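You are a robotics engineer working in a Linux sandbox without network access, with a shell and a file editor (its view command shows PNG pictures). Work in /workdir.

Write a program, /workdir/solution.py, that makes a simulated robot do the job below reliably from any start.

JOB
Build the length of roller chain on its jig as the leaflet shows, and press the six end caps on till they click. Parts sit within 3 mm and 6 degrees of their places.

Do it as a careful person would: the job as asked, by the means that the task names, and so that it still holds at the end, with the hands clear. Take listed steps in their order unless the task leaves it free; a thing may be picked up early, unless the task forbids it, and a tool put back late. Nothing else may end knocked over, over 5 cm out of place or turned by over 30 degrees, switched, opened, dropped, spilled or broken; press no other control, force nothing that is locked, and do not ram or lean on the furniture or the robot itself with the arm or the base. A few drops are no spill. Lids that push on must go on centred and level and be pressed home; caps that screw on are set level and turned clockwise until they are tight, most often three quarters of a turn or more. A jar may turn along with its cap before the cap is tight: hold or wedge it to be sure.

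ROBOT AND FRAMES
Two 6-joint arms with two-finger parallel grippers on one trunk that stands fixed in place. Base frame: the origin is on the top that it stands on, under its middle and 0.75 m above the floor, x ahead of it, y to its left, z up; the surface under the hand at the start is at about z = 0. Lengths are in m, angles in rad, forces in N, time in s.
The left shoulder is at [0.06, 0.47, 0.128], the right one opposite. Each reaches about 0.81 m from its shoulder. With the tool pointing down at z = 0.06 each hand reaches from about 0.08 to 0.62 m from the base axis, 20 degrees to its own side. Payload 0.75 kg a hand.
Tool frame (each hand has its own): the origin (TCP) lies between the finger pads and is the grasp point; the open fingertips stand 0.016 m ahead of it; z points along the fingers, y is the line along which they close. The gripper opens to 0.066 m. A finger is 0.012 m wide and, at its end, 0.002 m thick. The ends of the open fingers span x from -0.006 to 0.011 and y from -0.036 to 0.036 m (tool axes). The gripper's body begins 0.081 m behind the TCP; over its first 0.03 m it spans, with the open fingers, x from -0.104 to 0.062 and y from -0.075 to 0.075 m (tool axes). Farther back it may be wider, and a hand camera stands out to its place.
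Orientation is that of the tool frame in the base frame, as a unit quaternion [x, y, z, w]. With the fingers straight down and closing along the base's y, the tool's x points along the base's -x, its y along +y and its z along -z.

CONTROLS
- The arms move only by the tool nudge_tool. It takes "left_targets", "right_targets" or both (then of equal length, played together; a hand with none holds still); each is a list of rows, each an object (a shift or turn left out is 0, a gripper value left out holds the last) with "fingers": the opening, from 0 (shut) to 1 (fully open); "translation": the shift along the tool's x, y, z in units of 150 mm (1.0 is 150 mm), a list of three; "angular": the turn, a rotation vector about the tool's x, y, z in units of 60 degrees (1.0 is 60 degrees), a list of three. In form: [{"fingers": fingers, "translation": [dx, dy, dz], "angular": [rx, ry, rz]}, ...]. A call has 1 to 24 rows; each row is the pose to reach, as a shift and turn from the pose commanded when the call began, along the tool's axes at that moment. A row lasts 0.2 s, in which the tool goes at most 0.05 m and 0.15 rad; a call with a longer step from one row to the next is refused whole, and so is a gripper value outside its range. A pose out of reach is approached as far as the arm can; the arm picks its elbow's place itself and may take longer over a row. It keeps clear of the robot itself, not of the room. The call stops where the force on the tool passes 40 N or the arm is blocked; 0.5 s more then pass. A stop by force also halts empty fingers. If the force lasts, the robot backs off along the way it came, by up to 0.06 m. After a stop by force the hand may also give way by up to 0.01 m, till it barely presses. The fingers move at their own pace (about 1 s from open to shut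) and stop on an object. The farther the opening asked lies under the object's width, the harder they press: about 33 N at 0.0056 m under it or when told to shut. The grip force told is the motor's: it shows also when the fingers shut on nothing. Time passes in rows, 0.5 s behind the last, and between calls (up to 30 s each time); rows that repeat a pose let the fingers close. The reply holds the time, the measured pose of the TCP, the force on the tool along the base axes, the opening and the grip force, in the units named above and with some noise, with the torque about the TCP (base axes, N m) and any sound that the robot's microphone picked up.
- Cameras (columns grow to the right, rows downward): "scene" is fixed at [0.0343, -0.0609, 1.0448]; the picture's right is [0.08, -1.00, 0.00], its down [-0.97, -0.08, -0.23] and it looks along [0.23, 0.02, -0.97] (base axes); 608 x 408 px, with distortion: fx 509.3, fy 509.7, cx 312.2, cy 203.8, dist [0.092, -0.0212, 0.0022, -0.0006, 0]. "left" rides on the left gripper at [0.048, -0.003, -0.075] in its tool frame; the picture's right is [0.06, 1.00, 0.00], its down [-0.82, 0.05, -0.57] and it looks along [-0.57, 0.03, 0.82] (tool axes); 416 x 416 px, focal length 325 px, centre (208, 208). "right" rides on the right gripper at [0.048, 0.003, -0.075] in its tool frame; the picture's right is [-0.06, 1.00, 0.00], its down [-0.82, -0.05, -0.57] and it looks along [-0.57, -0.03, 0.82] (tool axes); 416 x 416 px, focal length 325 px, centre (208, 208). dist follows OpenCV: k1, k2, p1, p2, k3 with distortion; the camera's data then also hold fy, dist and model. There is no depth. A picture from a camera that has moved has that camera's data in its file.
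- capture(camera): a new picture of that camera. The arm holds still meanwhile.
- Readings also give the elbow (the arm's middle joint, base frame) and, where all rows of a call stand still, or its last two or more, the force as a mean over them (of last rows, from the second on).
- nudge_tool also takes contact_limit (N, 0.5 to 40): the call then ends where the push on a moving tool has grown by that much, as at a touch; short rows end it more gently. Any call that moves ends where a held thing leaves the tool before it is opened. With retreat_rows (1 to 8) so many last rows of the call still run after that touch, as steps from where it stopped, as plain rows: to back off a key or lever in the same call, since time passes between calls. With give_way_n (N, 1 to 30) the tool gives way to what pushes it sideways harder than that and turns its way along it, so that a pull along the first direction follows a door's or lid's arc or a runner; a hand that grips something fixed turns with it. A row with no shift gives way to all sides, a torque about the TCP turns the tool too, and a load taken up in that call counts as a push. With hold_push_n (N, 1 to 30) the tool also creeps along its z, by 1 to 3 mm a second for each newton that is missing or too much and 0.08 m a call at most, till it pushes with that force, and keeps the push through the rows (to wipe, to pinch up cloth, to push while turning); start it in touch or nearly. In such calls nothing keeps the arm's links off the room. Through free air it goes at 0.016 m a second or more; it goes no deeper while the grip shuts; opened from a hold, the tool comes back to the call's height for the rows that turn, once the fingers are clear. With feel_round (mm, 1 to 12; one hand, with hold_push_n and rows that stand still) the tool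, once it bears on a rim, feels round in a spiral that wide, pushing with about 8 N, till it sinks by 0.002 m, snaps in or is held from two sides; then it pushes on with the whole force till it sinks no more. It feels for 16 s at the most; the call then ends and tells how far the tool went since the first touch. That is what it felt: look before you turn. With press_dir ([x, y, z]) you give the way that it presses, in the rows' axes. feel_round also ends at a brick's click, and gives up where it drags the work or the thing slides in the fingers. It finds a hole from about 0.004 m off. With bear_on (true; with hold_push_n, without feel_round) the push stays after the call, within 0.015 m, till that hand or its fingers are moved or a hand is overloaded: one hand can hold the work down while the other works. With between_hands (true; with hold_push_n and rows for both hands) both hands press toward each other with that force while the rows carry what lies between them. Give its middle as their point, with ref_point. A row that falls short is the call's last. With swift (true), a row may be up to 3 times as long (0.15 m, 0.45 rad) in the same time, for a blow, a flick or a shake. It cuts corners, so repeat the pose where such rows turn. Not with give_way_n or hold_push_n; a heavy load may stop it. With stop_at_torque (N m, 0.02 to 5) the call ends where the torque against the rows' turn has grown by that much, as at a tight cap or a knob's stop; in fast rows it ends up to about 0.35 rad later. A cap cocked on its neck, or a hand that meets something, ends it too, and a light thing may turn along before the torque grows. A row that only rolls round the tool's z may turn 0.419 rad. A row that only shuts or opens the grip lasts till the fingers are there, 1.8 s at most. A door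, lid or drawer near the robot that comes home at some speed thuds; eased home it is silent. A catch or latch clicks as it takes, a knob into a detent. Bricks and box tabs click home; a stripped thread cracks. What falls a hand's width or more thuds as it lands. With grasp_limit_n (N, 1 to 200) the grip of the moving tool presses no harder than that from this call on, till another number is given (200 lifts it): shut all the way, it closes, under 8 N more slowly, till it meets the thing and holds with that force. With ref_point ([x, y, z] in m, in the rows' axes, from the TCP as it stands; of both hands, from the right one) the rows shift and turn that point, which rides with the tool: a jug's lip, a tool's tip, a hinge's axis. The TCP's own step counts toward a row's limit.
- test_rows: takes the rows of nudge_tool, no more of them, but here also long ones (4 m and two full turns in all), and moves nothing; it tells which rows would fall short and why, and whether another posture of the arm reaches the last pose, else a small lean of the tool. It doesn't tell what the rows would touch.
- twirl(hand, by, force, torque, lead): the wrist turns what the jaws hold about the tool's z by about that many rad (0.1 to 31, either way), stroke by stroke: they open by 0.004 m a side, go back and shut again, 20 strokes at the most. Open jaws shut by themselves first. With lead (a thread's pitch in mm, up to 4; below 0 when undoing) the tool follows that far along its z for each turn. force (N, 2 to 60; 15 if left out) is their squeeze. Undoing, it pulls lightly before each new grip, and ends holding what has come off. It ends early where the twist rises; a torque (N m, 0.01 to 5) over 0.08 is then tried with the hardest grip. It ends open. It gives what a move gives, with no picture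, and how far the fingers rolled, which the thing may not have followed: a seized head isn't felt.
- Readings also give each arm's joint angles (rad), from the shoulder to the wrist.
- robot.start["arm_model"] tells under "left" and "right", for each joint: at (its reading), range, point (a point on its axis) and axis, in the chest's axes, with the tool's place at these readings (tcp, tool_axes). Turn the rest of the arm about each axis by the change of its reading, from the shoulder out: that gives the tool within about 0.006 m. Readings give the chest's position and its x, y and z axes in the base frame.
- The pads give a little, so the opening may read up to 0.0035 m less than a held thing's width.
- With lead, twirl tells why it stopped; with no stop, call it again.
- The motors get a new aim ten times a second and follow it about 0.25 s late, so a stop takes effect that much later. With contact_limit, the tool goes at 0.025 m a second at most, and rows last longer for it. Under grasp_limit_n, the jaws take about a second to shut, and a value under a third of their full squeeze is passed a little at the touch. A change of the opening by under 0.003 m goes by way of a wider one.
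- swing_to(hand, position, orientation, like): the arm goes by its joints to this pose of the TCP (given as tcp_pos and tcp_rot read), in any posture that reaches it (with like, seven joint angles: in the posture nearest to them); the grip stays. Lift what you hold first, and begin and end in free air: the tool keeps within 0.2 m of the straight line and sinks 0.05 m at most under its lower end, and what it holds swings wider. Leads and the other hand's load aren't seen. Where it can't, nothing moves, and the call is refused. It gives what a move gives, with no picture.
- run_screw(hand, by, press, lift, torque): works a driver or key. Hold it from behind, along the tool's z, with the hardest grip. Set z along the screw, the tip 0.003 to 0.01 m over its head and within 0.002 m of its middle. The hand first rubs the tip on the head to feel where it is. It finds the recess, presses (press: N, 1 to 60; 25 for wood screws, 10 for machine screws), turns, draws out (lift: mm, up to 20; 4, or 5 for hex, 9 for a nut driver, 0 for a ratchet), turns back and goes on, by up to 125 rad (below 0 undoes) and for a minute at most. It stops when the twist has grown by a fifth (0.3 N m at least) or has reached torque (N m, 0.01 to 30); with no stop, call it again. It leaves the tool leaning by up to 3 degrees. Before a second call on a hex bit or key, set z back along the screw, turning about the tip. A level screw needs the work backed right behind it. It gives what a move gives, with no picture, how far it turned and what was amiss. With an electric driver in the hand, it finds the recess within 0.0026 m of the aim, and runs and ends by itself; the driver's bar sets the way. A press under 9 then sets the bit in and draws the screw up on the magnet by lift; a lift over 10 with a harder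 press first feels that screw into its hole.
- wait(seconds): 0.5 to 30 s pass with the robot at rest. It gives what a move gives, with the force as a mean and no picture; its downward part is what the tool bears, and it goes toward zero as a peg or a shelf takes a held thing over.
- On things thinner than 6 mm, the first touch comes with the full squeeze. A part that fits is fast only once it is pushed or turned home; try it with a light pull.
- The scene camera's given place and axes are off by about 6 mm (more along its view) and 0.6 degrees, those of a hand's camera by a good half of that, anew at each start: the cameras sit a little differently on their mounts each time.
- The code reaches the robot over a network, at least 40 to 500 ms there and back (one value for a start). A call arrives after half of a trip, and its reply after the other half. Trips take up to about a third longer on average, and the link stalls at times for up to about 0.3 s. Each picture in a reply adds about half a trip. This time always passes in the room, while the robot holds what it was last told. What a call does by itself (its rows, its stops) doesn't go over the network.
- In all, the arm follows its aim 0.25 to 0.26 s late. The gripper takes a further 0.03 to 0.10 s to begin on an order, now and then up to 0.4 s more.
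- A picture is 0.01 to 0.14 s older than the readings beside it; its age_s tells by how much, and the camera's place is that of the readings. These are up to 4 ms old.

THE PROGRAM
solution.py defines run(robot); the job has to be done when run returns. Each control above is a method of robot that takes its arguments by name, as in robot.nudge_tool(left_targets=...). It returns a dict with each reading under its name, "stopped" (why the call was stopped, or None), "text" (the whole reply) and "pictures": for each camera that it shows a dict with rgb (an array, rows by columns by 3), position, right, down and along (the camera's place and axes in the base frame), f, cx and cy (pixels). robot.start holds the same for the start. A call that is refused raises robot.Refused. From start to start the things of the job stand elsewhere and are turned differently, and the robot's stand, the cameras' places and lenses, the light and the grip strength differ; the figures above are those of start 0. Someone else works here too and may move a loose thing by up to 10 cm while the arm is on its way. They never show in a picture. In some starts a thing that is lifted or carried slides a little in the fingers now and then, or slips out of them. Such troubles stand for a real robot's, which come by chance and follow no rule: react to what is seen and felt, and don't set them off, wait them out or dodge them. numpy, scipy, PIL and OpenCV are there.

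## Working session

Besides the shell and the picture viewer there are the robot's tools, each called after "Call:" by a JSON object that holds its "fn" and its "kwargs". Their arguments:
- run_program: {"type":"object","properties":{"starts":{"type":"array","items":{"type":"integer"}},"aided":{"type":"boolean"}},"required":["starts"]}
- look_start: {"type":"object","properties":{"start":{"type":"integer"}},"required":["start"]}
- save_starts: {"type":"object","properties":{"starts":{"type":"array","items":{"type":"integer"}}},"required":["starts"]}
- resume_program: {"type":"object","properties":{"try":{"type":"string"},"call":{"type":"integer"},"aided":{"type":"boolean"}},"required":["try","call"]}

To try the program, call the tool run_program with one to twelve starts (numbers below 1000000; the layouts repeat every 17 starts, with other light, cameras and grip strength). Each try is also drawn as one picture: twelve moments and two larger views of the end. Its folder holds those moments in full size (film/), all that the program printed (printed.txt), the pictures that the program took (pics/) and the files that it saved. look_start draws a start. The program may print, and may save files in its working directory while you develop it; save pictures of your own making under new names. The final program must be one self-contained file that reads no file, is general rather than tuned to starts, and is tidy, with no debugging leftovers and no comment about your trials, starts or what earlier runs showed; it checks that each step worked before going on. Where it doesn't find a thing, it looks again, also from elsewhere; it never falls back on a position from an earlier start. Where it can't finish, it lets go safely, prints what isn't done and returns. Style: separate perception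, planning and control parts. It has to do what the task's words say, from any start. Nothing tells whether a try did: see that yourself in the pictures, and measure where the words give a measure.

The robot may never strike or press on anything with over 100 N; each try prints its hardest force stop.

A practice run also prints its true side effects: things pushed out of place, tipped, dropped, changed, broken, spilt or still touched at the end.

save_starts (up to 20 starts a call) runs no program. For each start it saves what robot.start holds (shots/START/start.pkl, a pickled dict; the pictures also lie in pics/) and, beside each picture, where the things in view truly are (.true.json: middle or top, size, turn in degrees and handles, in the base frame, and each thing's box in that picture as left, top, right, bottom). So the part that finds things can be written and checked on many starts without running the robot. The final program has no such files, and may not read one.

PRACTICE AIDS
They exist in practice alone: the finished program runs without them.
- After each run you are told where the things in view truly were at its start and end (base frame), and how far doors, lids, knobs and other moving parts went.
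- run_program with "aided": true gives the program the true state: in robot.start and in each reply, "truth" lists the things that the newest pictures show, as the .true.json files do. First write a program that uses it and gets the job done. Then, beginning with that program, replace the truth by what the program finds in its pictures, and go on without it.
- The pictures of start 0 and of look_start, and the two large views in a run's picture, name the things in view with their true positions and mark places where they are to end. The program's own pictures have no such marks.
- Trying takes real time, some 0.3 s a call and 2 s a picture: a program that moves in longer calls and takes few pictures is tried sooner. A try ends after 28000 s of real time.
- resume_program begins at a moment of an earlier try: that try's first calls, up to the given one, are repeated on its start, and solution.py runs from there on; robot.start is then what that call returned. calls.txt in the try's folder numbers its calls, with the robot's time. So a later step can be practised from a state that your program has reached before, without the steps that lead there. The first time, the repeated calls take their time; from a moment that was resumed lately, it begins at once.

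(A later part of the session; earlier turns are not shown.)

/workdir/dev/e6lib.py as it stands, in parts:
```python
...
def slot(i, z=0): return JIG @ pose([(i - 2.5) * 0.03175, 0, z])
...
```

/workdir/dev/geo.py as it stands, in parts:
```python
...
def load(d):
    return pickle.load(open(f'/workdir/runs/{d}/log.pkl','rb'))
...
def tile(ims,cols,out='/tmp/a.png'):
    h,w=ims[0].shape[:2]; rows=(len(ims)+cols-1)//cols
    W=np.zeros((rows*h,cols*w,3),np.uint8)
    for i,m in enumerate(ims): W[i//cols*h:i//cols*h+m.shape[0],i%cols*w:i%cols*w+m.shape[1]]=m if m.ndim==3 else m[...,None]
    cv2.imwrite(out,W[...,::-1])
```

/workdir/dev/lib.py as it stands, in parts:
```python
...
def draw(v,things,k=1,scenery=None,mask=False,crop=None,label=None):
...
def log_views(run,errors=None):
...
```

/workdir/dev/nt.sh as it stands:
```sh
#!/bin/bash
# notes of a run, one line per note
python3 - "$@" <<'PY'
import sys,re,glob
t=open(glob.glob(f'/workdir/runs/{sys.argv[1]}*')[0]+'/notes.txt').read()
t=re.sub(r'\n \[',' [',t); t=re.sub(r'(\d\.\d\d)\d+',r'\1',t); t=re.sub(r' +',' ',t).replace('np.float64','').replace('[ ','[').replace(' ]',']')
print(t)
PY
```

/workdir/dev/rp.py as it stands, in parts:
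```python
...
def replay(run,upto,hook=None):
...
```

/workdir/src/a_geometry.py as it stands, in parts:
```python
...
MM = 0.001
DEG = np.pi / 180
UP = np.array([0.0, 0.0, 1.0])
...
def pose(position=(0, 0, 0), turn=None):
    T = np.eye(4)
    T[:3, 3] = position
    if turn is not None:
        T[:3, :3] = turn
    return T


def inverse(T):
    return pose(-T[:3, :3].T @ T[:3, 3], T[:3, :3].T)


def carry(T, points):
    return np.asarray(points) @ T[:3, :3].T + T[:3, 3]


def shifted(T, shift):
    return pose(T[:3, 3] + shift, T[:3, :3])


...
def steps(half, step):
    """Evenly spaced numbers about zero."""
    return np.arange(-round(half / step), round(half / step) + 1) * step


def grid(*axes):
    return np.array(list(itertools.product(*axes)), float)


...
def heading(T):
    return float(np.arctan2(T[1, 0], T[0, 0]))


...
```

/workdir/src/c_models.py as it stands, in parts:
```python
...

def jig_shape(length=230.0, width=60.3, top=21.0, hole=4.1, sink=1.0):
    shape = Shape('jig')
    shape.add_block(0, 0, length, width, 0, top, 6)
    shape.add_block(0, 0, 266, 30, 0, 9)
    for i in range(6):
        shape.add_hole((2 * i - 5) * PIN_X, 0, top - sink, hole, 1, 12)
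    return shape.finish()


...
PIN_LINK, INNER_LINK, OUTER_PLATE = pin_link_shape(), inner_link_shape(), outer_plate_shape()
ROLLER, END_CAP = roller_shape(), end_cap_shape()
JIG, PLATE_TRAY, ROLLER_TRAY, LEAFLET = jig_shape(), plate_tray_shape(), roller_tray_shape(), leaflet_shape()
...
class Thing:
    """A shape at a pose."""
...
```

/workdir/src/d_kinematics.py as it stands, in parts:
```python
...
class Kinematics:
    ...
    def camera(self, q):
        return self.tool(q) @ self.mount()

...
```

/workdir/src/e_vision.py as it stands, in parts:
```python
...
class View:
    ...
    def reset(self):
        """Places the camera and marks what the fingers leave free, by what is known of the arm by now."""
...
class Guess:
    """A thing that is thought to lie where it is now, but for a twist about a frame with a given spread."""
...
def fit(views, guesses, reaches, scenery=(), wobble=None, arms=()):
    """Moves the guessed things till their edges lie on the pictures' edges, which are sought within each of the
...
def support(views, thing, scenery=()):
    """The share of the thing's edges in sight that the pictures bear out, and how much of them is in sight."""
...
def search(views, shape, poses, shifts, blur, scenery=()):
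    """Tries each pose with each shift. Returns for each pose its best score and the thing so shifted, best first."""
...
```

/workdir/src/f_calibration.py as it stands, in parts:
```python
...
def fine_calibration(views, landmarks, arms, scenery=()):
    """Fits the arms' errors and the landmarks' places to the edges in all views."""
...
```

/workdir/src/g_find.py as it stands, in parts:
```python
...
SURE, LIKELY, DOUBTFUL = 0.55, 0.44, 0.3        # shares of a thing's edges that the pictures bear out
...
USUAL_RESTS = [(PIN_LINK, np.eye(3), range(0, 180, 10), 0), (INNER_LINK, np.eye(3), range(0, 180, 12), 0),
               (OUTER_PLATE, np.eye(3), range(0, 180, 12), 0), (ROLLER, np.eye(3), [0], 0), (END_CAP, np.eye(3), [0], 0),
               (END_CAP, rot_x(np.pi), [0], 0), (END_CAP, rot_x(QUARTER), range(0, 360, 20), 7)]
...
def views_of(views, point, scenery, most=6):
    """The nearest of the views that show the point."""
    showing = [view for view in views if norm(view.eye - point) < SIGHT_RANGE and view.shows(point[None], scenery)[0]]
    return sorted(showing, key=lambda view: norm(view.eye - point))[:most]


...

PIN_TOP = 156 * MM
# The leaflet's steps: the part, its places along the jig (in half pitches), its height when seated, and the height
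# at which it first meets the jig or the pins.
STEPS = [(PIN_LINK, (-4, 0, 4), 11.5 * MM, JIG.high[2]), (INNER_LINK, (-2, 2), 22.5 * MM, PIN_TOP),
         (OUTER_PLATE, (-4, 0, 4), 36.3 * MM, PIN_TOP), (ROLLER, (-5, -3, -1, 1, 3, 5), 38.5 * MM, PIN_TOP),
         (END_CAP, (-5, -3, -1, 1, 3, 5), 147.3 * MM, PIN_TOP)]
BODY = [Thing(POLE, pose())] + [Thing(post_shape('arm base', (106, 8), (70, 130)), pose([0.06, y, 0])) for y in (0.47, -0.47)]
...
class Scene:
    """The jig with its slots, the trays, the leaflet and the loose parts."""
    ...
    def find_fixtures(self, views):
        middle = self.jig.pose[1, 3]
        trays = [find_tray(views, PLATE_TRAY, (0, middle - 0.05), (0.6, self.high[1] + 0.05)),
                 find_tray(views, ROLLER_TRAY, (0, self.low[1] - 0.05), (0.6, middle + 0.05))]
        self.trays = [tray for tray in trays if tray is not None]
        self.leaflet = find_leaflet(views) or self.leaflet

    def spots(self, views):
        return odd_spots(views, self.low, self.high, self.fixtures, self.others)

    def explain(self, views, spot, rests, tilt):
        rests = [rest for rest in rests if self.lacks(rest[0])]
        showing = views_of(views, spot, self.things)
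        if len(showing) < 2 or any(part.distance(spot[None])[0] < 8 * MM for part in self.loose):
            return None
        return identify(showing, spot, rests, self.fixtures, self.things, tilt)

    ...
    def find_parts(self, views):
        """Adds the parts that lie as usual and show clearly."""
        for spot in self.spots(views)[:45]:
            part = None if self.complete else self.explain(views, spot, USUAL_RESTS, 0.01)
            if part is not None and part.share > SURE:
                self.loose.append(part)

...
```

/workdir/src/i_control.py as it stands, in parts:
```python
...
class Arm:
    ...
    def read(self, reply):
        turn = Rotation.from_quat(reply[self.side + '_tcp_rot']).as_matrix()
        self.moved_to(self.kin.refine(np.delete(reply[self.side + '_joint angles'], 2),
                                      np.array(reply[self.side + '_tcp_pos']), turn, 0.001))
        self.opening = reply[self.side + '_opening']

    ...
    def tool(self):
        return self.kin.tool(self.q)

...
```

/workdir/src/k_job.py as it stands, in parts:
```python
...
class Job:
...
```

```bash
cd /workdir/dev; cat > x5.py <<'EOF'
from rp import *
run=sys.argv[1]; out=[]; J={}
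def hook(m,robot):
    ih=m.in_hand; init=m.Job.__init__; ins=m.Job.insert; hi=m.Scene.height_in
    def i0(self,r): init(self,r); J['job']=self
    def i1(self,hand,site,hold): J['slot']=self.scene.slots.index(site.slot); J['first']=True; J['grasp']=hand.grasp.pose,hand.grasp.pinch,hand.grasp.width; return ins(self,hand,site,hold)
    def f(view,held,pinch):
        r=ih(view,held,pinch); out.append(dict(kind='hand',n=view.n,shape=held.shape.name,before=held.pose,held=r.pose,share=r.share,slot=J.get('slot'),first=J.get('first'),grasp=J.get('grasp'),filled=[s.filled for s in J['job'].scene.slots])); J['first']=False; return r
    def h(self,views,slot): out.append(dict(kind='inspect',n=[v.n for v in views],slot=self.slots.index(slot),filled=[s.filled for s in self.slots])); return hi(self,views,slot)
    m.in_hand=f; m.Job.__init__=i0; m.Job.insert=i1; m.Scene.height_in=h
m,job,V=replay(run,99999,hook)
pickle.dump((out,{k.side:k.errors for k in job.kins},job.scene.jig.pose),open(f'/tmp/hands_{run}.pkl','wb'))
EOF
(python x5.py 018_start115 >/dev/null &) ; python x5.py 018_start10 > /dev/null; cat > x6.py <<'EOF'
from lib import *
np.set_printoptions(precision=1)
SH={s.name:s for s in (PIN_LINK,INNER_LINK,OUTER_PLATE,ROLLER,END_CAP)}
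run=sys.argv[1]; E,err,J=pickle.load(open(f'/tmp/hands_{run}.pkl','rb')); kins,V,truth=log_views(run,err); V={v.n:v for v in V}; sc=Scene(Thing(JIG,J)); ims=[]
for e in E:
    if e['kind']=='hand' and e['first']:
        v=V[e['n']]; slot=sc.slots[e['slot']]; w=Thing(SH[e['shape']],v.tool@e['held']); F=[Thing(s.shape,s.pose) for s,f in zip(sc.slots,e['filled']) if f]
        tip=slot.pose[:3,3]+slot.depth*UP; before=carry(inverse(v.pose),tip)
        if len(ims)<12 and e['slot'] in (3,4,5,6,7,8,10,13,14,16,19): ims.append(draw(v,[w,sc.jig]+F,2,crop=(tip,400)))
        fit([v],[Guess(t,np.zeros(6)) for t in [sc.jig]+F if t.shape in (JIG,PIN_LINK,ROLLER)],(4,3,2,1.5),[w,sc.jig]+F,wobble=np.array([1.5*MM]*3+[0.004]*3))
        print(e['n'],v.kin.side,slot.name,'tip seen at',(carry(v.kin.camera(v.q),carry(inverse(v.pose),tip))-tip)*1000,v.nudge*1000); v.reset()
tile(ims,4)
EOF
python x6.py 018_start10; python x6.py 018_start115
```

```text
133 left pin link 1 tip seen at [-0.2 -0.6 -0.4] [ 0.5  0.4  0.  -0.5  0.7  0.2]
178 left pin link 2 tip seen at [ 0.1 -0.3 -0. ] [ 0.4 -0.  -0.1 -0.4 -0.6  0.5]
464 right pin link 2 tip seen at [ 0.2  0.1 -0.1] [-0.1  0.1 -0.2 -0.2 -0.1 -0.1]
510 right pin link 3 tip seen at [ 0.   0.3 -0. ] [-0.3  0.  -0.  -0.1 -0.2 -0.2]
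921 left pin link 3 tip seen at [-0.  -0.4 -0. ] [ 0.3  0.1  0.1  0.2  0.8 -0. ]
957 left inner link 1 tip seen at [ 0.4 -0.3  0.6] [ 0.2 -0.6 -0.2  0.5  1.3  0.1]
1015 right inner link 2 tip seen at [0.7 0.1 0.5] [-0.2 -0.7 -0.5  0.3  0.5  0.3]
1295 left inner link 2 tip seen at [ 0.3 -0.5  0.8] [ 0.4 -0.8  0.   0.3  0.4  2.2]
1345 left outer plate 1 tip seen at [-0.4 -0.4  0.2] [ 0.5 -0.5 -0.4 -2.7 -0.8  0.7]
1391 left outer plate 2 tip seen at [-0.3 -0.5  0.3] [ 0.3 -0.5 -0.   0.6  0.3 -1. ]
140 left pin link 1 tip seen at [ 0.1 -0.4 -0.1] [ 0.3  0.1 -0.1 -0.  -0.4  1.7]
185 right pin link 2 tip seen at [-0.1  0.3 -0. ] [-0.3  0.   0.1 -0.1 -0.2 -0.2]
223 right pin link 3 tip seen at [0.  0.5 0.6] [-0.4 -0.6  0.1  0.1 -0.8 -0.8]
288 left inner link 1 tip seen at [ 0.4 -0.3  0.4] [ 0.2 -0.5 -0.4  0.2  0.1  1.5]
354 right inner link 2 tip seen at [ 0.1 -0.4 -0.3] [-0.3 -0.1 -0.5  0.5  1.3  0. ]
416 left outer plate 1 tip seen at [ 0.2  0.7 -0.4] [ 0.2 -0.4 -0.6  1.1  0.4  0.8]
469 left outer plate 2 tip seen at [ 0.2  0.1 -0.3] [ 0.3 -0.3 -0.3 -2.1 -0.5 -0.4]
508 right outer plate 3 tip seen at [-0.2 -1.4 -0.4] [-0.1 -1.1 -0.7  1.6  1.2  0.1]
560 right roller 1 tip seen at [ 0. -0.  0.] [0. 0. 0. 0. 0. 0.]
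605 right roller 2 tip seen at [-0.9  0.3  0.4] [-1.2 -0.4  0.2 -1.4  0.5  1.9]
645 right roller 3 tip seen at [-0.7 -0.1  0.1] [-1.   0.3  0.4  0.4  1.5  3. ]
698 right roller 4 tip seen at [-0.5  0.2  0.1] [-1.1  0.1  0.1  0.2  1.2  3.5]
745 right roller 5 tip seen at [-0.2  0.   0.1] [ 0.2 -0.   0.1  0.2  0.3 -0.3]
796 right roller 6 tip seen at [ 0.1 -0.1 -0.1] [-0.2  0.  -0.1  0.   0.3  0.7]
833 right end cap 1 tip seen at [-0.5  0.6  1.1] [-0.9 -0.7  0.9 -1.6 -0.2  4.2]
871 right end cap 2 tip seen at [-0.   0.2  1.3] [ 0.2 -1.   1.1 -3.6 -1.5  1. ]
940 right end cap 3 tip seen at [-0.  -0.   1.2] [ 0.1 -1.1  0.9 -3.2 -1.  -0.2]
971 right end cap 4 tip seen at [0.4 0.5 2.1] [-0.6 -0.9  1.9 -0.7  2.6 -2.8]
1016 right end cap 5 tip seen at [-0.  -0.6  0.8] [ 0.1 -0.9  0.4 -0.4 -1.2  1.6]
1064 right end cap 6 tip seen at [ 0.2 -0.3  2. ] [-0.1 -1.6  1.4 -2.6 -1.4  1.3]
```

View /tmp/a.png

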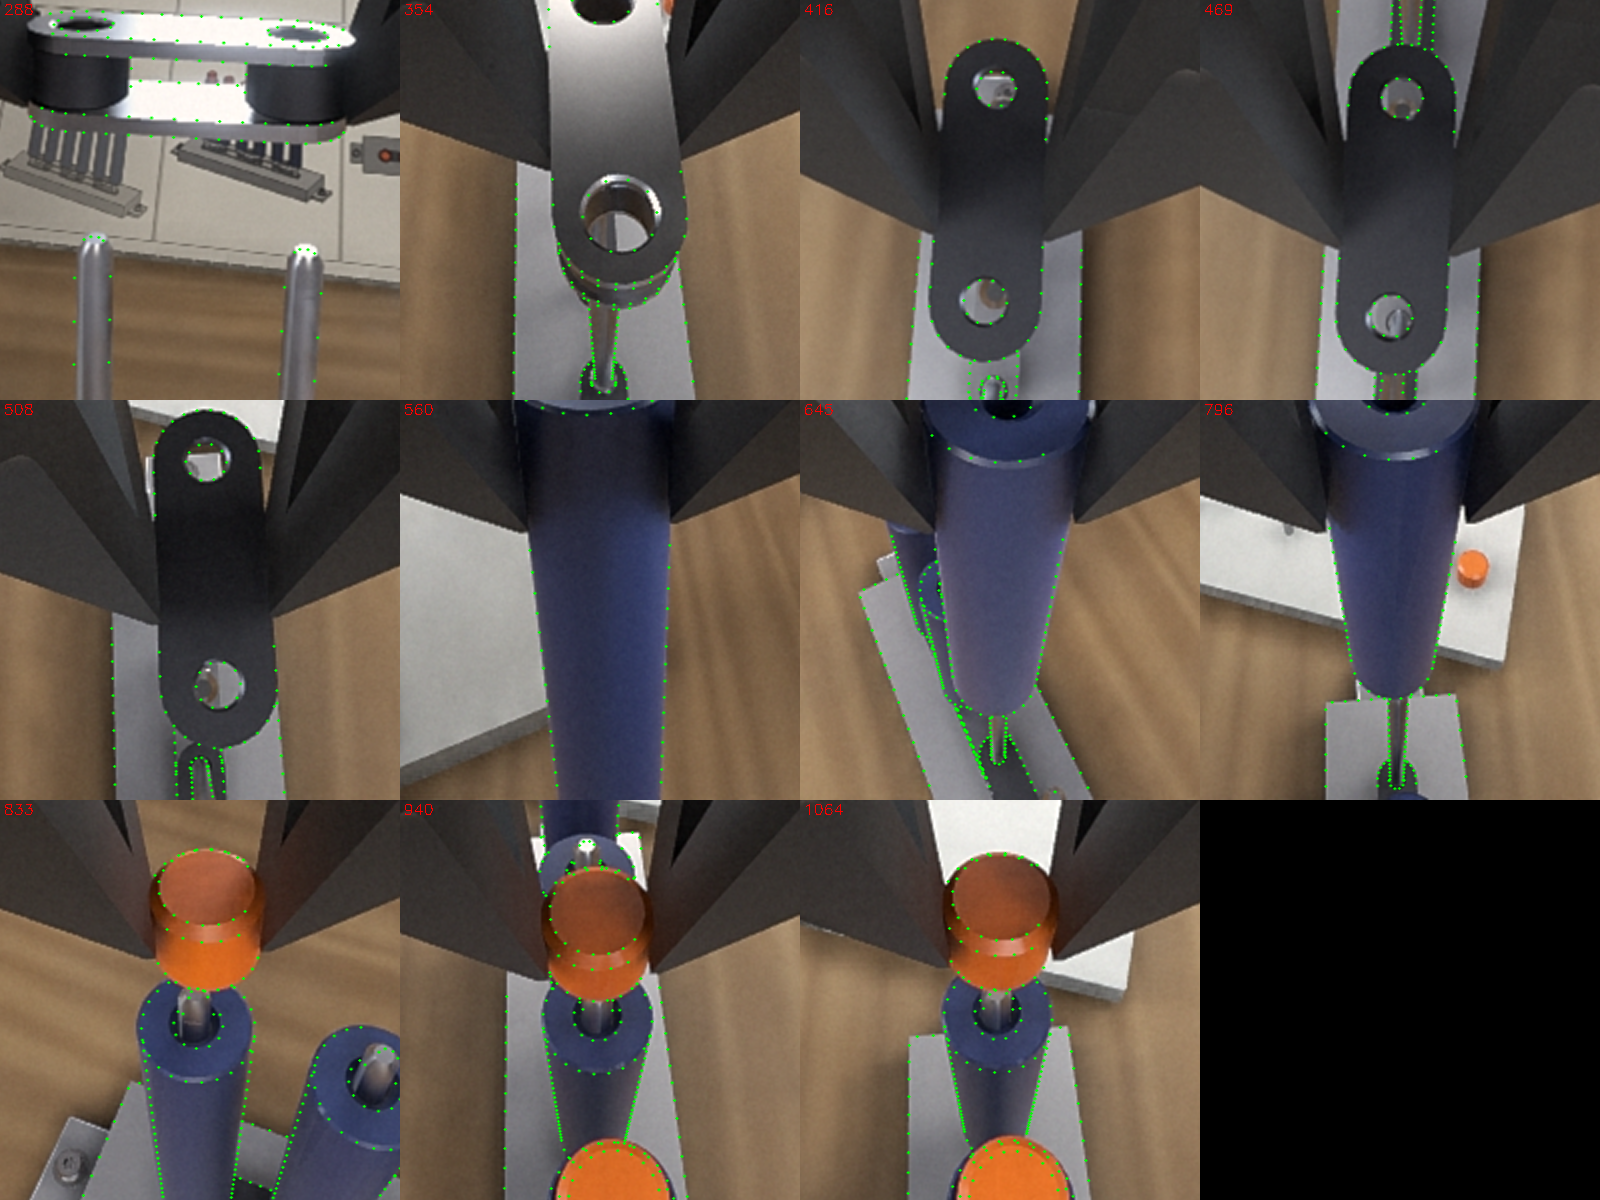

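```bash
cd /workdir/dev; ./nt.sh 018_start115 | grep inspect | cut -c1-70; cat > x7.py <<'EOF'
from lib import *
import lib
np.set_printoptions(precision=2)
run=sys.argv[1]; E,err,J=pickle.load(open(f'/tmp/hands_{run}.pkl','rb')); kins,V,truth=log_views(run,err); K=list(kins.values())
S=[v for v in V if v.n<=113][:50]; sc=Scene(Thing(JIG,J)); sc.find_fixtures(S); sc.find_parts(S); VV={v.n:v for v in V}
for top,sink in ((21,1.0),(20,0.0),(20,0.5),(20,1.0)):
    jig=Thing(jig_shape(top=top,sink=sink),J); trays=[Thing(t.shape,t.pose) for t in sc.trays]
    for k in K: k.errors=err[k.side]
    fine_calibration(S,[jig]+trays,K)
    tz=[]
    for t in trays:
        g=Guess(Thing(t.shape,t.pose),[2*MM]*3+[0,0,0.01]); fit(S,[g],(2,1.5)); tz.append(g.twist[2]*1000)
    z={}
    for p in sc.loose:
        q=Thing(p.shape,p.pose); vs=views_of(S,p.middle,[t for t in sc.things if t is not p]); fit(vs,[Guess(q,[2*MM]*3+[0.01]*3)],(2.5,1.5,1.5),[t for t in sc.things if t is not p]); z.setdefault(p.shape.name,[]).append(q.pose[2,3]*1000)
    print(top,sink,'share',[round(support(S,t)[0],3) for t in [jig]+trays],'tray dz',np.array(tz),{k:round(np.median(a),1) for k,a in z.items()})
    s2=Scene(jig); z={}
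    for e in E:
        if e['kind']=='inspect':
            vs=[VV[n] for n in e['n']]; [v.reset() for v in vs]; sl=s2.slots[e['slot']]; q=Thing(sl.shape,sl.pose)
            fit(vs,[Guess(q,[1*MM]*2+[3*MM]+[0.005]*3)],(4,2.5,1.5,1.5),[jig]+[s for s,f in zip(s2.slots,e['filled']) if f and s is not sl]); z.setdefault(sl.shape.name,[]).append(round(q.pose[2,3]*1000,1))
    print('    seats',{k:np.array(a) for k,a in z.items()})
EOF
(python x7.py 018_start10 > /tmp/o1.txt &); python x7.py 018_start115; sleep 5; cat /tmp/o1.txt
```

```text
#164 inspect pin link 1 0.74 [0.4 -0.5 0.4] [-0.1 0.]
#205 inspect pin link 2 0.67 [-0.1 0.4 1.] [-0.1 0.]
#261 inspect pin link 3 0.73 [0.1 0.3 0.8] [0. 0.1]
#317 inspect inner link 1 0.37 [0.8 -0.9 -0.3] [0.1 0.1]
#385 inspect inner link 2 0.43 [-0. -0. 0.6] [0.1 -0.]
#447 inspect outer plate 1 0.55 [0.2 0.1 0.6] [-0.1 0.]
#486 inspect outer plate 2 0.54 [0.1 -0.5 0.4] [0. -0.]
#531 inspect outer plate 3 0.7 [-0.1 -0.1 1.2] [-0. -0.1]
#588 inspect roller 1 0.8 [-0.4 0.5 0.4] [-0. 0.2]
#626 inspect roller 2 0.78 [-0.7 0.7 0.8] [0. 0.]
#678 inspect roller 3 0.75 [-0.4 -0.2 1.1] [0.1 0.]
#729 inspect roller 4 0.75 [0.2 0.6 1.] [0.1 -0.]
#773 inspect roller 5 0.84 [-0.3 -0.5 1.4] [-0. 0.]
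#813 inspect roller 6 0.83 [0.1 0.3 1.7] [0. -0.1]
#847 inspect end cap 1 0.82 [-0. 0.5 1.8] [0.1 0.1]
#918 inspect end cap 2 0.84 [0. 0.4 2.] [-0.1 -0.1]
#953 inspect end cap 3 0.85 [0.3 0.2 1.9] [-0.1 -0.1]
#987 inspect end cap 4 0.86 [0. 0.4 2.4] [-0.1 -0.2]
#1041 inspect end cap 5 0.85 [-0.1 0.1 2.] [-0.1 0.2]
#1085 inspect end cap 6 0.85 [0.2 0.2 2.4] [-0.1 -0.1]
21 1.0 share [np.float64(0.822), np.float64(0.842), np.float64(0.669)] tray dz [0.2  0.14] {'inner link': np.float64(0.6), 'pin link': np.float64(0.4), 'roller': np.float64(17.1), 'end cap': np.float64(17.3), 'outer plate': np.float64(24.1)}
    seats {'pin link': array([11.8, 12.4, 12.3]), 'inner link': array([22.2, 23.1]), 'outer plate': array([36.8, 36.4, 37.4]), 'roller': array([38.9, 39.4, 39.5, 39.7, 40.2, 40.2]), 'end cap': array([149.1, 149.3, 149.2, 149.7, 149.2, 149.7])}
20 0.0 share [np.float64(0.799), np.float64(0.848), np.float64(0.669)] tray dz [ 0.02 -0.03] {'inner link': np.float64(0.2), 'pin link': np.float64(0.1), 'roller': np.float64(16.9), 'end cap': np.float64(17.2), 'outer plate': np.float64(23.9)}
    seats {'pin link': array([11.2, 11.7, 11.5]), 'inner link': array([21.7, 22.5]), 'outer plate': array([36.3, 35.9, 36.8]), 'roller': array([38.1, 38.6, 38.7, 38.8, 39. , 39.3]), 'end cap': array([148.1, 148.2, 148. , 148.5, 148.3, 148.6])}
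20 0.5 share [np.float64(0.821), np.float64(0.85), np.float64(0.669)] tray dz [-0.   -0.09] {'inner link': np.float64(0.1), 'pin link': np.float64(0.0), 'roller': np.float64(16.8), 'end cap': np.float64(17.1), 'outer plate': np.float64(23.8)}
    seats {'pin link': array([11.2, 11.6, 11.4]), 'inner link': array([21.6, 22.5]), 'outer plate': array([36.2, 35.8, 36.7]), 'roller': array([38. , 38.5, 38.6, 38.7, 38.8, 39.1]), 'end cap': array([148. , 148.1, 147.9, 148.3, 148.1, 148.4])}
20 1.0 share [np.float64(0.834), np.float64(0.85), np.float64(0.668)] tray dz [-0.01 -0.14] {'inner link': np.float64(0.0), 'pin link': np.float64(-0.1), 'roller': np.float64(16.7), 'end cap': np.float64(17.0), 'outer plate': np.float64(23.8)}
    seats {'pin link': array([11.1, 11.4, 11.3]), 'inner link': array([21.5, 22.4]), 'outer plate': array([36.1, 35.7, 36.6]), 'roller': array([38. , 38.4, 38.5, 38.5, 38.6, 38.9]), 'end cap': array([147.8, 147.8, 147.6, 148.1, 147.9, 148.1])}
21 1.0 share [np.float64(0.865), np.float64(0.852), np.float64(0.685)] tray dz [ 0.11 -0.02] {'inner link': np.float64(0.6), 'pin link': np.float64(0.7), 'roller': np.float64(17.1), 'end cap': np.float64(17.4), 'outer plate': np.float64(23.9)}
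    seats {'pin link': array([12.3, 11.1, 12.5]), 'inner link': array([23.4, 22.8]), 'outer plate': array([36.])}
20 0.0 share [np.float64(0.844), np.float64(0.855), np.float64(0.686)] tray dz [-0.03 -0.27] {'inner link': np.float64(0.3), 'pin link': np.float64(0.4), 'roller': np.float64(16.8), 'end cap': np.float64(17.1), 'outer plate': np.float64(23.7)}
    seats {'pin link': array([11.6, 11.4, 11.7]), 'inner link': array([22.7, 22.2]), 'outer plate': array([35.8])}
20 0.5 share [np.float64(0.863), np.float64(0.857), np.float64(0.687)] tray dz [-0.07 -0.26] {'inner link': np.float64(0.2), 'pin link': np.float64(0.3), 'roller': np.float64(16.7), 'end cap': np.float64(17.1), 'outer plate': np.float64(23.6)}
    seats {'pin link': array([11.4, 11.4, 11.6]), 'inner link': array([22.6, 22.1]), 'outer plate': array([35.6])}
20 1.0 share [np.float64(0.876), np.float64(0.857), np.float64(0.688)] tray dz [-0.09 -0.26] {'inner link': np.float64(0.2), 'pin link': np.float64(0.3), 'roller': np.float64(16.7), 'end cap': np.float64(17.1), 'outer plate': np.float64(23.6)}
    seats {'pin link': array([11.4, 11.3, 11.6]), 'inner link': array([22.5, 22.1]), 'outer plate': array([35.5])}
```

```bash
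cd /workdir; sed -i 's/def jig_shape(length=230.0, width=60.3, top=21.0/def jig_shape(length=230.0, width=60.3, top=20.0/' src/c_models.py; python - <<'EOF'
p='/workdir/src/g_find.py'; s=open(p).read()
s=s.replace("PIN_TOP = 156 * MM","PIN_TOP = 156.5 * MM").replace("11.5 * MM, JIG","11.3 * MM, JIG").replace("22.5 * MM, PIN","22.2 * MM, PIN").replace("36.3 * MM, PIN","36.1 * MM, PIN").replace("147.3 * MM","147.9 * MM")
open(p,'w').write(s)
EOF
cd dev; cat > x8.py <<'EOF'
from lib import *
np.set_printoptions(precision=2); ims=[]
for run in sys.argv[1:]:
    E,err,J=pickle.load(open(f'/tmp/hands_{run}.pkl','rb')); kins,V,truth=log_views(run,err); VV={v.n:v for v in V}; sc=Scene(Thing(JIG,shifted(J,0.0007*UP)))
    for e in E:
        if e['kind']=='inspect' and e['slot'] in (3,4,5):
            vs=[VV[n] for n in e['n']]; sl=sc.slots[e['slot']]; F=[sc.jig]+[s for s,f in zip(sc.slots,e['filled']) if f and s is not sl]
            print(run,sl.name,np.array([search(vs,sl.shape,[shifted(sl.pose,h*MM*UP)],grid(steps(MM,MM),steps(MM,MM),[0]),1.0,F)[0][0] for h in range(-2,24,2)]))
            if e['slot']<5: ims+=[draw(v,[sl],3,scenery=F,crop=(sl.middle,320)) for v in vs]
tile(ims,4)
EOF
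python x8.py 018_start10 018_start115
```

```text
018_start10 inner link 1 [0.3  0.31 0.29 0.3  0.28 0.29 0.29 0.27 0.21 0.14 0.09 0.09 0.11]
018_start10 inner link 2 [ 0.41  0.4   0.36  0.31  0.25  0.21  0.22  0.19  0.13  0.05 -0.   -0.05 -0.08]
018_start10 outer plate 1 [0.63 0.6  0.54 0.51 0.48 0.43 0.35 0.28 0.23 0.22 0.2  0.18 0.16]
018_start115 inner link 1 [0.34 0.29 0.24 0.19 0.19 0.23 0.24 0.22 0.17 0.13 0.11 0.09 0.07]
018_start115 inner link 2 [0.38 0.36 0.35 0.3  0.24 0.26 0.27 0.24 0.18 0.13 0.1  0.07 0.05]
018_start115 outer plate 1 [0.52 0.5  0.51 0.43 0.33 0.3  0.26 0.22 0.17 0.13 0.12 0.13 0.16]
```

View /tmp/a.png

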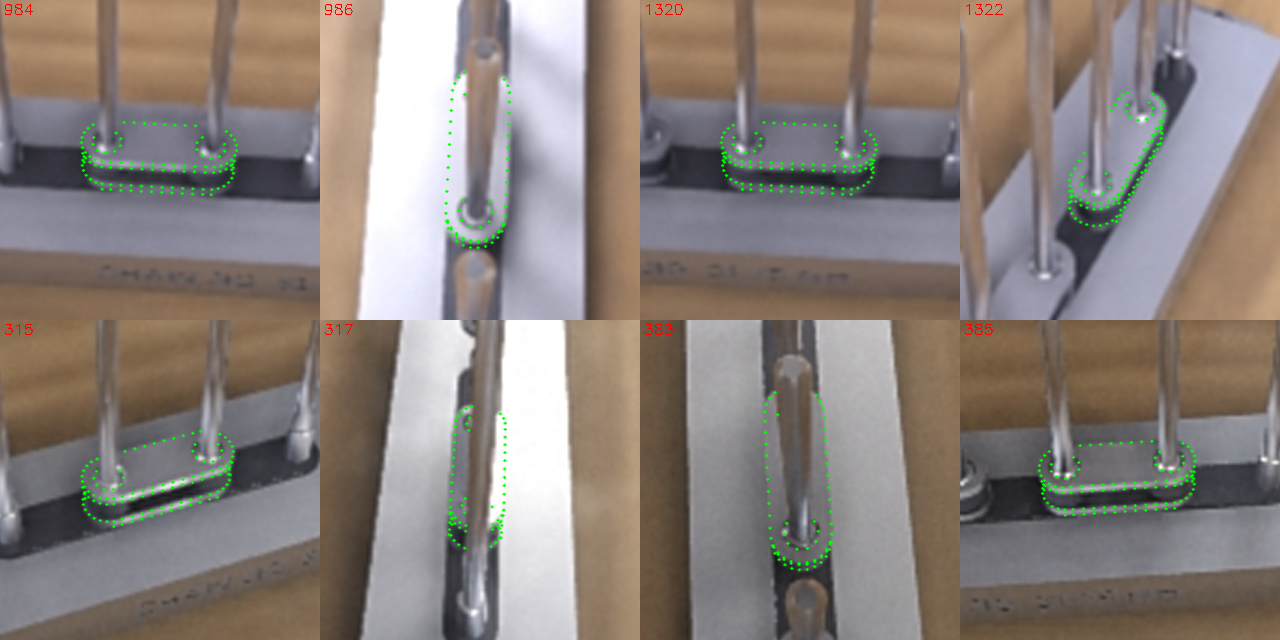

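```bash
cd /workdir/dev; cat > x9.py <<'EOF'
from lib import *
np.set_printoptions(precision=1); run='018_start10'
E,err,J=pickle.load(open(f'/tmp/hands_{run}.pkl','rb')); kins,V,truth=log_views(run,err); sc=Scene(Thing(JIG,J))
S=[v for v in V if 716<v.n<=792]; print(len(S))
for s in sc.slots[:2]: s.filled=True
sc.find_fixtures(S); print([(t.middle*1000,heading(t.pose)/DEG) for t in sc.trays])
for spot in sc.spots(S)[:45]:
    t0=time.time(); part=None if sc.complete else sc.explain(S,spot,USUAL_RESTS,0.01)
    if spot[1]<-0.1: print(spot*1000,part and (part.shape.name,part.middle*1000,round(part.share,2)),'%.1f'%(time.time()-t0))
    if part is not None and part.share>SURE: sc.loose.append(part)
print([t['centre'] for v in S[-3:] for t in v.truth if 'roller' in t['name']])
print(np.array(sc.spots(S)[:8])*1000)
tile([draw(v,sc.loose+sc.trays) for v in views_of(S,np.array([0.29,-0.23,0.02]),[])],3)
EOF
python x9.py
```

```text
32
[(array([257.9, 348.5,  12. ]), -92.48624136526585), (array([ 239.6, -236.6,    8. ]), -86.67958778379432)]
[ 266.5 -298.2   23. ] ('roller', array([ 263.5, -300.4,   70.9]), np.float64(0.69)) 0.4
[ 264.  -233.5   23. ] ('roller', array([ 259.8, -235.4,   70.8]), np.float64(0.77)) 0.8
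[ 323.7 -297.6   23. ] ('roller', array([ 323.4, -297.2,   71.2]), np.float64(0.87)) 0.2
[ 319.3 -232.5   23. ] ('roller', array([ 319.5, -232.2,   71.4]), np.float64(0.84)) 0.4
[ 154.9 -177.7   23. ] ('end cap', array([ 154.1, -176.8,   24.1]), np.float64(0.86)) 0.3
[ 317.4 -169.8   23. ] None 0.2
[ 157.9 -242.3   23. ] ('end cap', array([ 157.9, -241.5,   24.3]), np.float64(0.84)) 0.3
[ 162.2 -306.6   23. ] ('end cap', array([ 161.6, -306.1,   24. ]), np.float64(0.85)) 0.3
[ 209.2 -303.8   23. ] ('end cap', array([ 208.6, -303.4,   23.8]), np.float64(0.83)) 0.3
[ 201.  -174.6   23. ] ('end cap', array([ 201. , -174.1,   24. ]), np.float64(0.85)) 0.3
[ 256.9 -174.6   23. ] ('roller', array([ 255.9, -170.7,   71.2]), np.float64(0.86)) 0.2
[ 204.9 -239.2   23. ] ('end cap', array([ 204.6, -238.7,   24.2]), np.float64(0.84)) 0.2
[ 277.7 -220.6   23. ] None 0.0
[ 277.7 -282.9   23. ] None 0.0
[ 338.9 -191.8   23. ] None 0.0
[ 262.1 -197.6   23. ] None 0.0
[ 284.8 -240.    23. ] None 0.0
[ 286.1 -350.6    7. ] None 0.0
[ 266.6 -316.4   23. ] None 0.0
[ 256.  -253.8   23. ] None 0.0
[ 353.7 -219.4    7. ] None 0.0
[ 248.7 -306.3   23. ] None 0.0
[ 298.3 -170.    23. ] None 0.0
[ 360.4 -292.4    7. ] None 0.0
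[[0.26, -0.17, 0.07], [0.264, -0.234, 0.07], [0.267, -0.299, 0.07], [0.32, -0.166, 0.07], [0.323, -0.231, 0.07], [0.327, -0.296, 0.07], [0.26, -0.17, 0.07], [0.264, -0.234, 0.07], [0.267, -0.299, 0.07], [0.32, -0.166, 0.07], [0.323, -0.231, 0.07], [0.327, -0.296, 0.07], [0.26, -0.17, 0.07], [0.264, -0.234, 0.07], [0.267, -0.299, 0.07], [0.32, -0.166, 0.07], [0.323, -0.231, 0.07], [0.327, -0.296, 0.07]]
[[ 317.9 -170.1   23. ]
 [ 332.3 -191.6   23. ]
 [ 146.2  381.9    7. ]
 [ 286.9 -352.4    7. ]
 [ 359.5  -15.7    7. ]
 [ 283.5  -75.2    7. ]
 [ 295.8 -299.4   23. ]
 [ 356.2 -223.1    7. ]]
```

View /tmp/a.png

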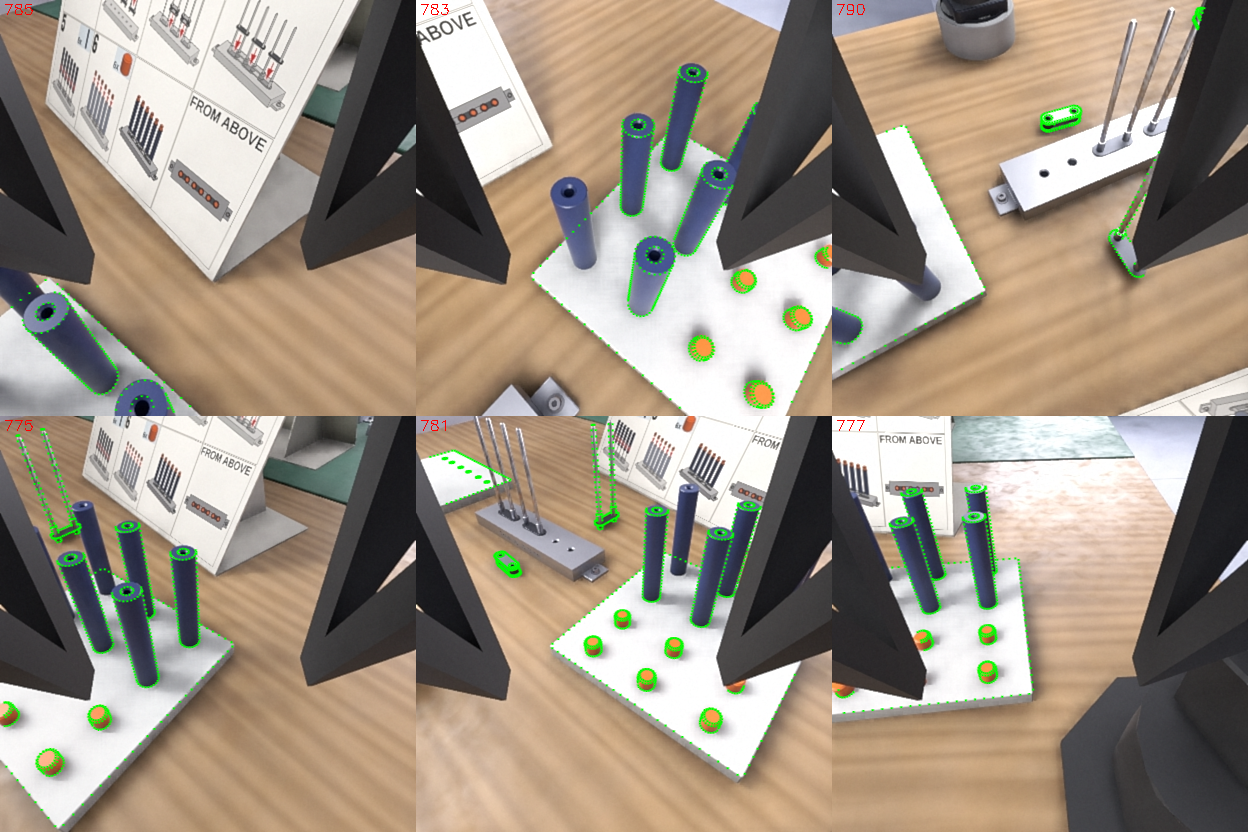

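```bash
cd /workdir; ls; ls src dev; wc -l src/*.py; cat dev/build.sh
```

```text
dev
pics
runs
shots
solution.py
src
start0
dev:
base.py
build.sh
devwrap.py
e1.py
e10run.py
e11run.py
e2.py
e3.py
e4.py
e4run.py
e5run.py
e6lib.py
e6run.py
e7run.py
e8run.py
e9run.py
fake.py
g1.py
g2.py
g3.py
g4.py
geo.py
j1.py
j2.py
j3.py
k1.py
k2.py
k3.py
lib.py
mont.py
nt.sh
plot.py
rect.py
rp.py
s1.py
study.py
study1.py
study2.py
study3.py
study4.py
t1.py
t2.py
t3.py
t4.py
u1.py
u10.py
u11.py
u2.py
u3.py
u4.py
u5.py
u6.py
u7.py
u8.py
u9.py
v1.py
w1.py
w2.py
x1.py
x2.py
x3.py
x4.py
x5.py
x6.py
x7.py
x8.py
x9.py

src:
a_geometry.py
b_shape.py
c_models.py
d_kinematics.py
e_vision.py
f_calibration.py
g_find.py
h_planning.py
hh_moves.py
i_control.py
j_hand.py
k_job.py
  109 src/a_geometry.py
  126 src/b_shape.py
  155 src/c_models.py
   95 src/d_kinematics.py
  266 src/e_vision.py
   59 src/f_calibration.py
  264 src/g_find.py
  118 src/h_planning.py
  206 src/hh_moves.py
  139 src/i_control.py
  164 src/j_hand.py
  201 src/k_job.py
 1902 total
#!/bin/bash
cd /workdir
export LC_ALL=C
if [ "$1" = final ]; then cat src/*.py | grep -v '^ *note(' > solution.py; else cat src/*.py dev/devwrap.py > solution.py; fi
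python -c "import solution" && wc -l solution.py
```

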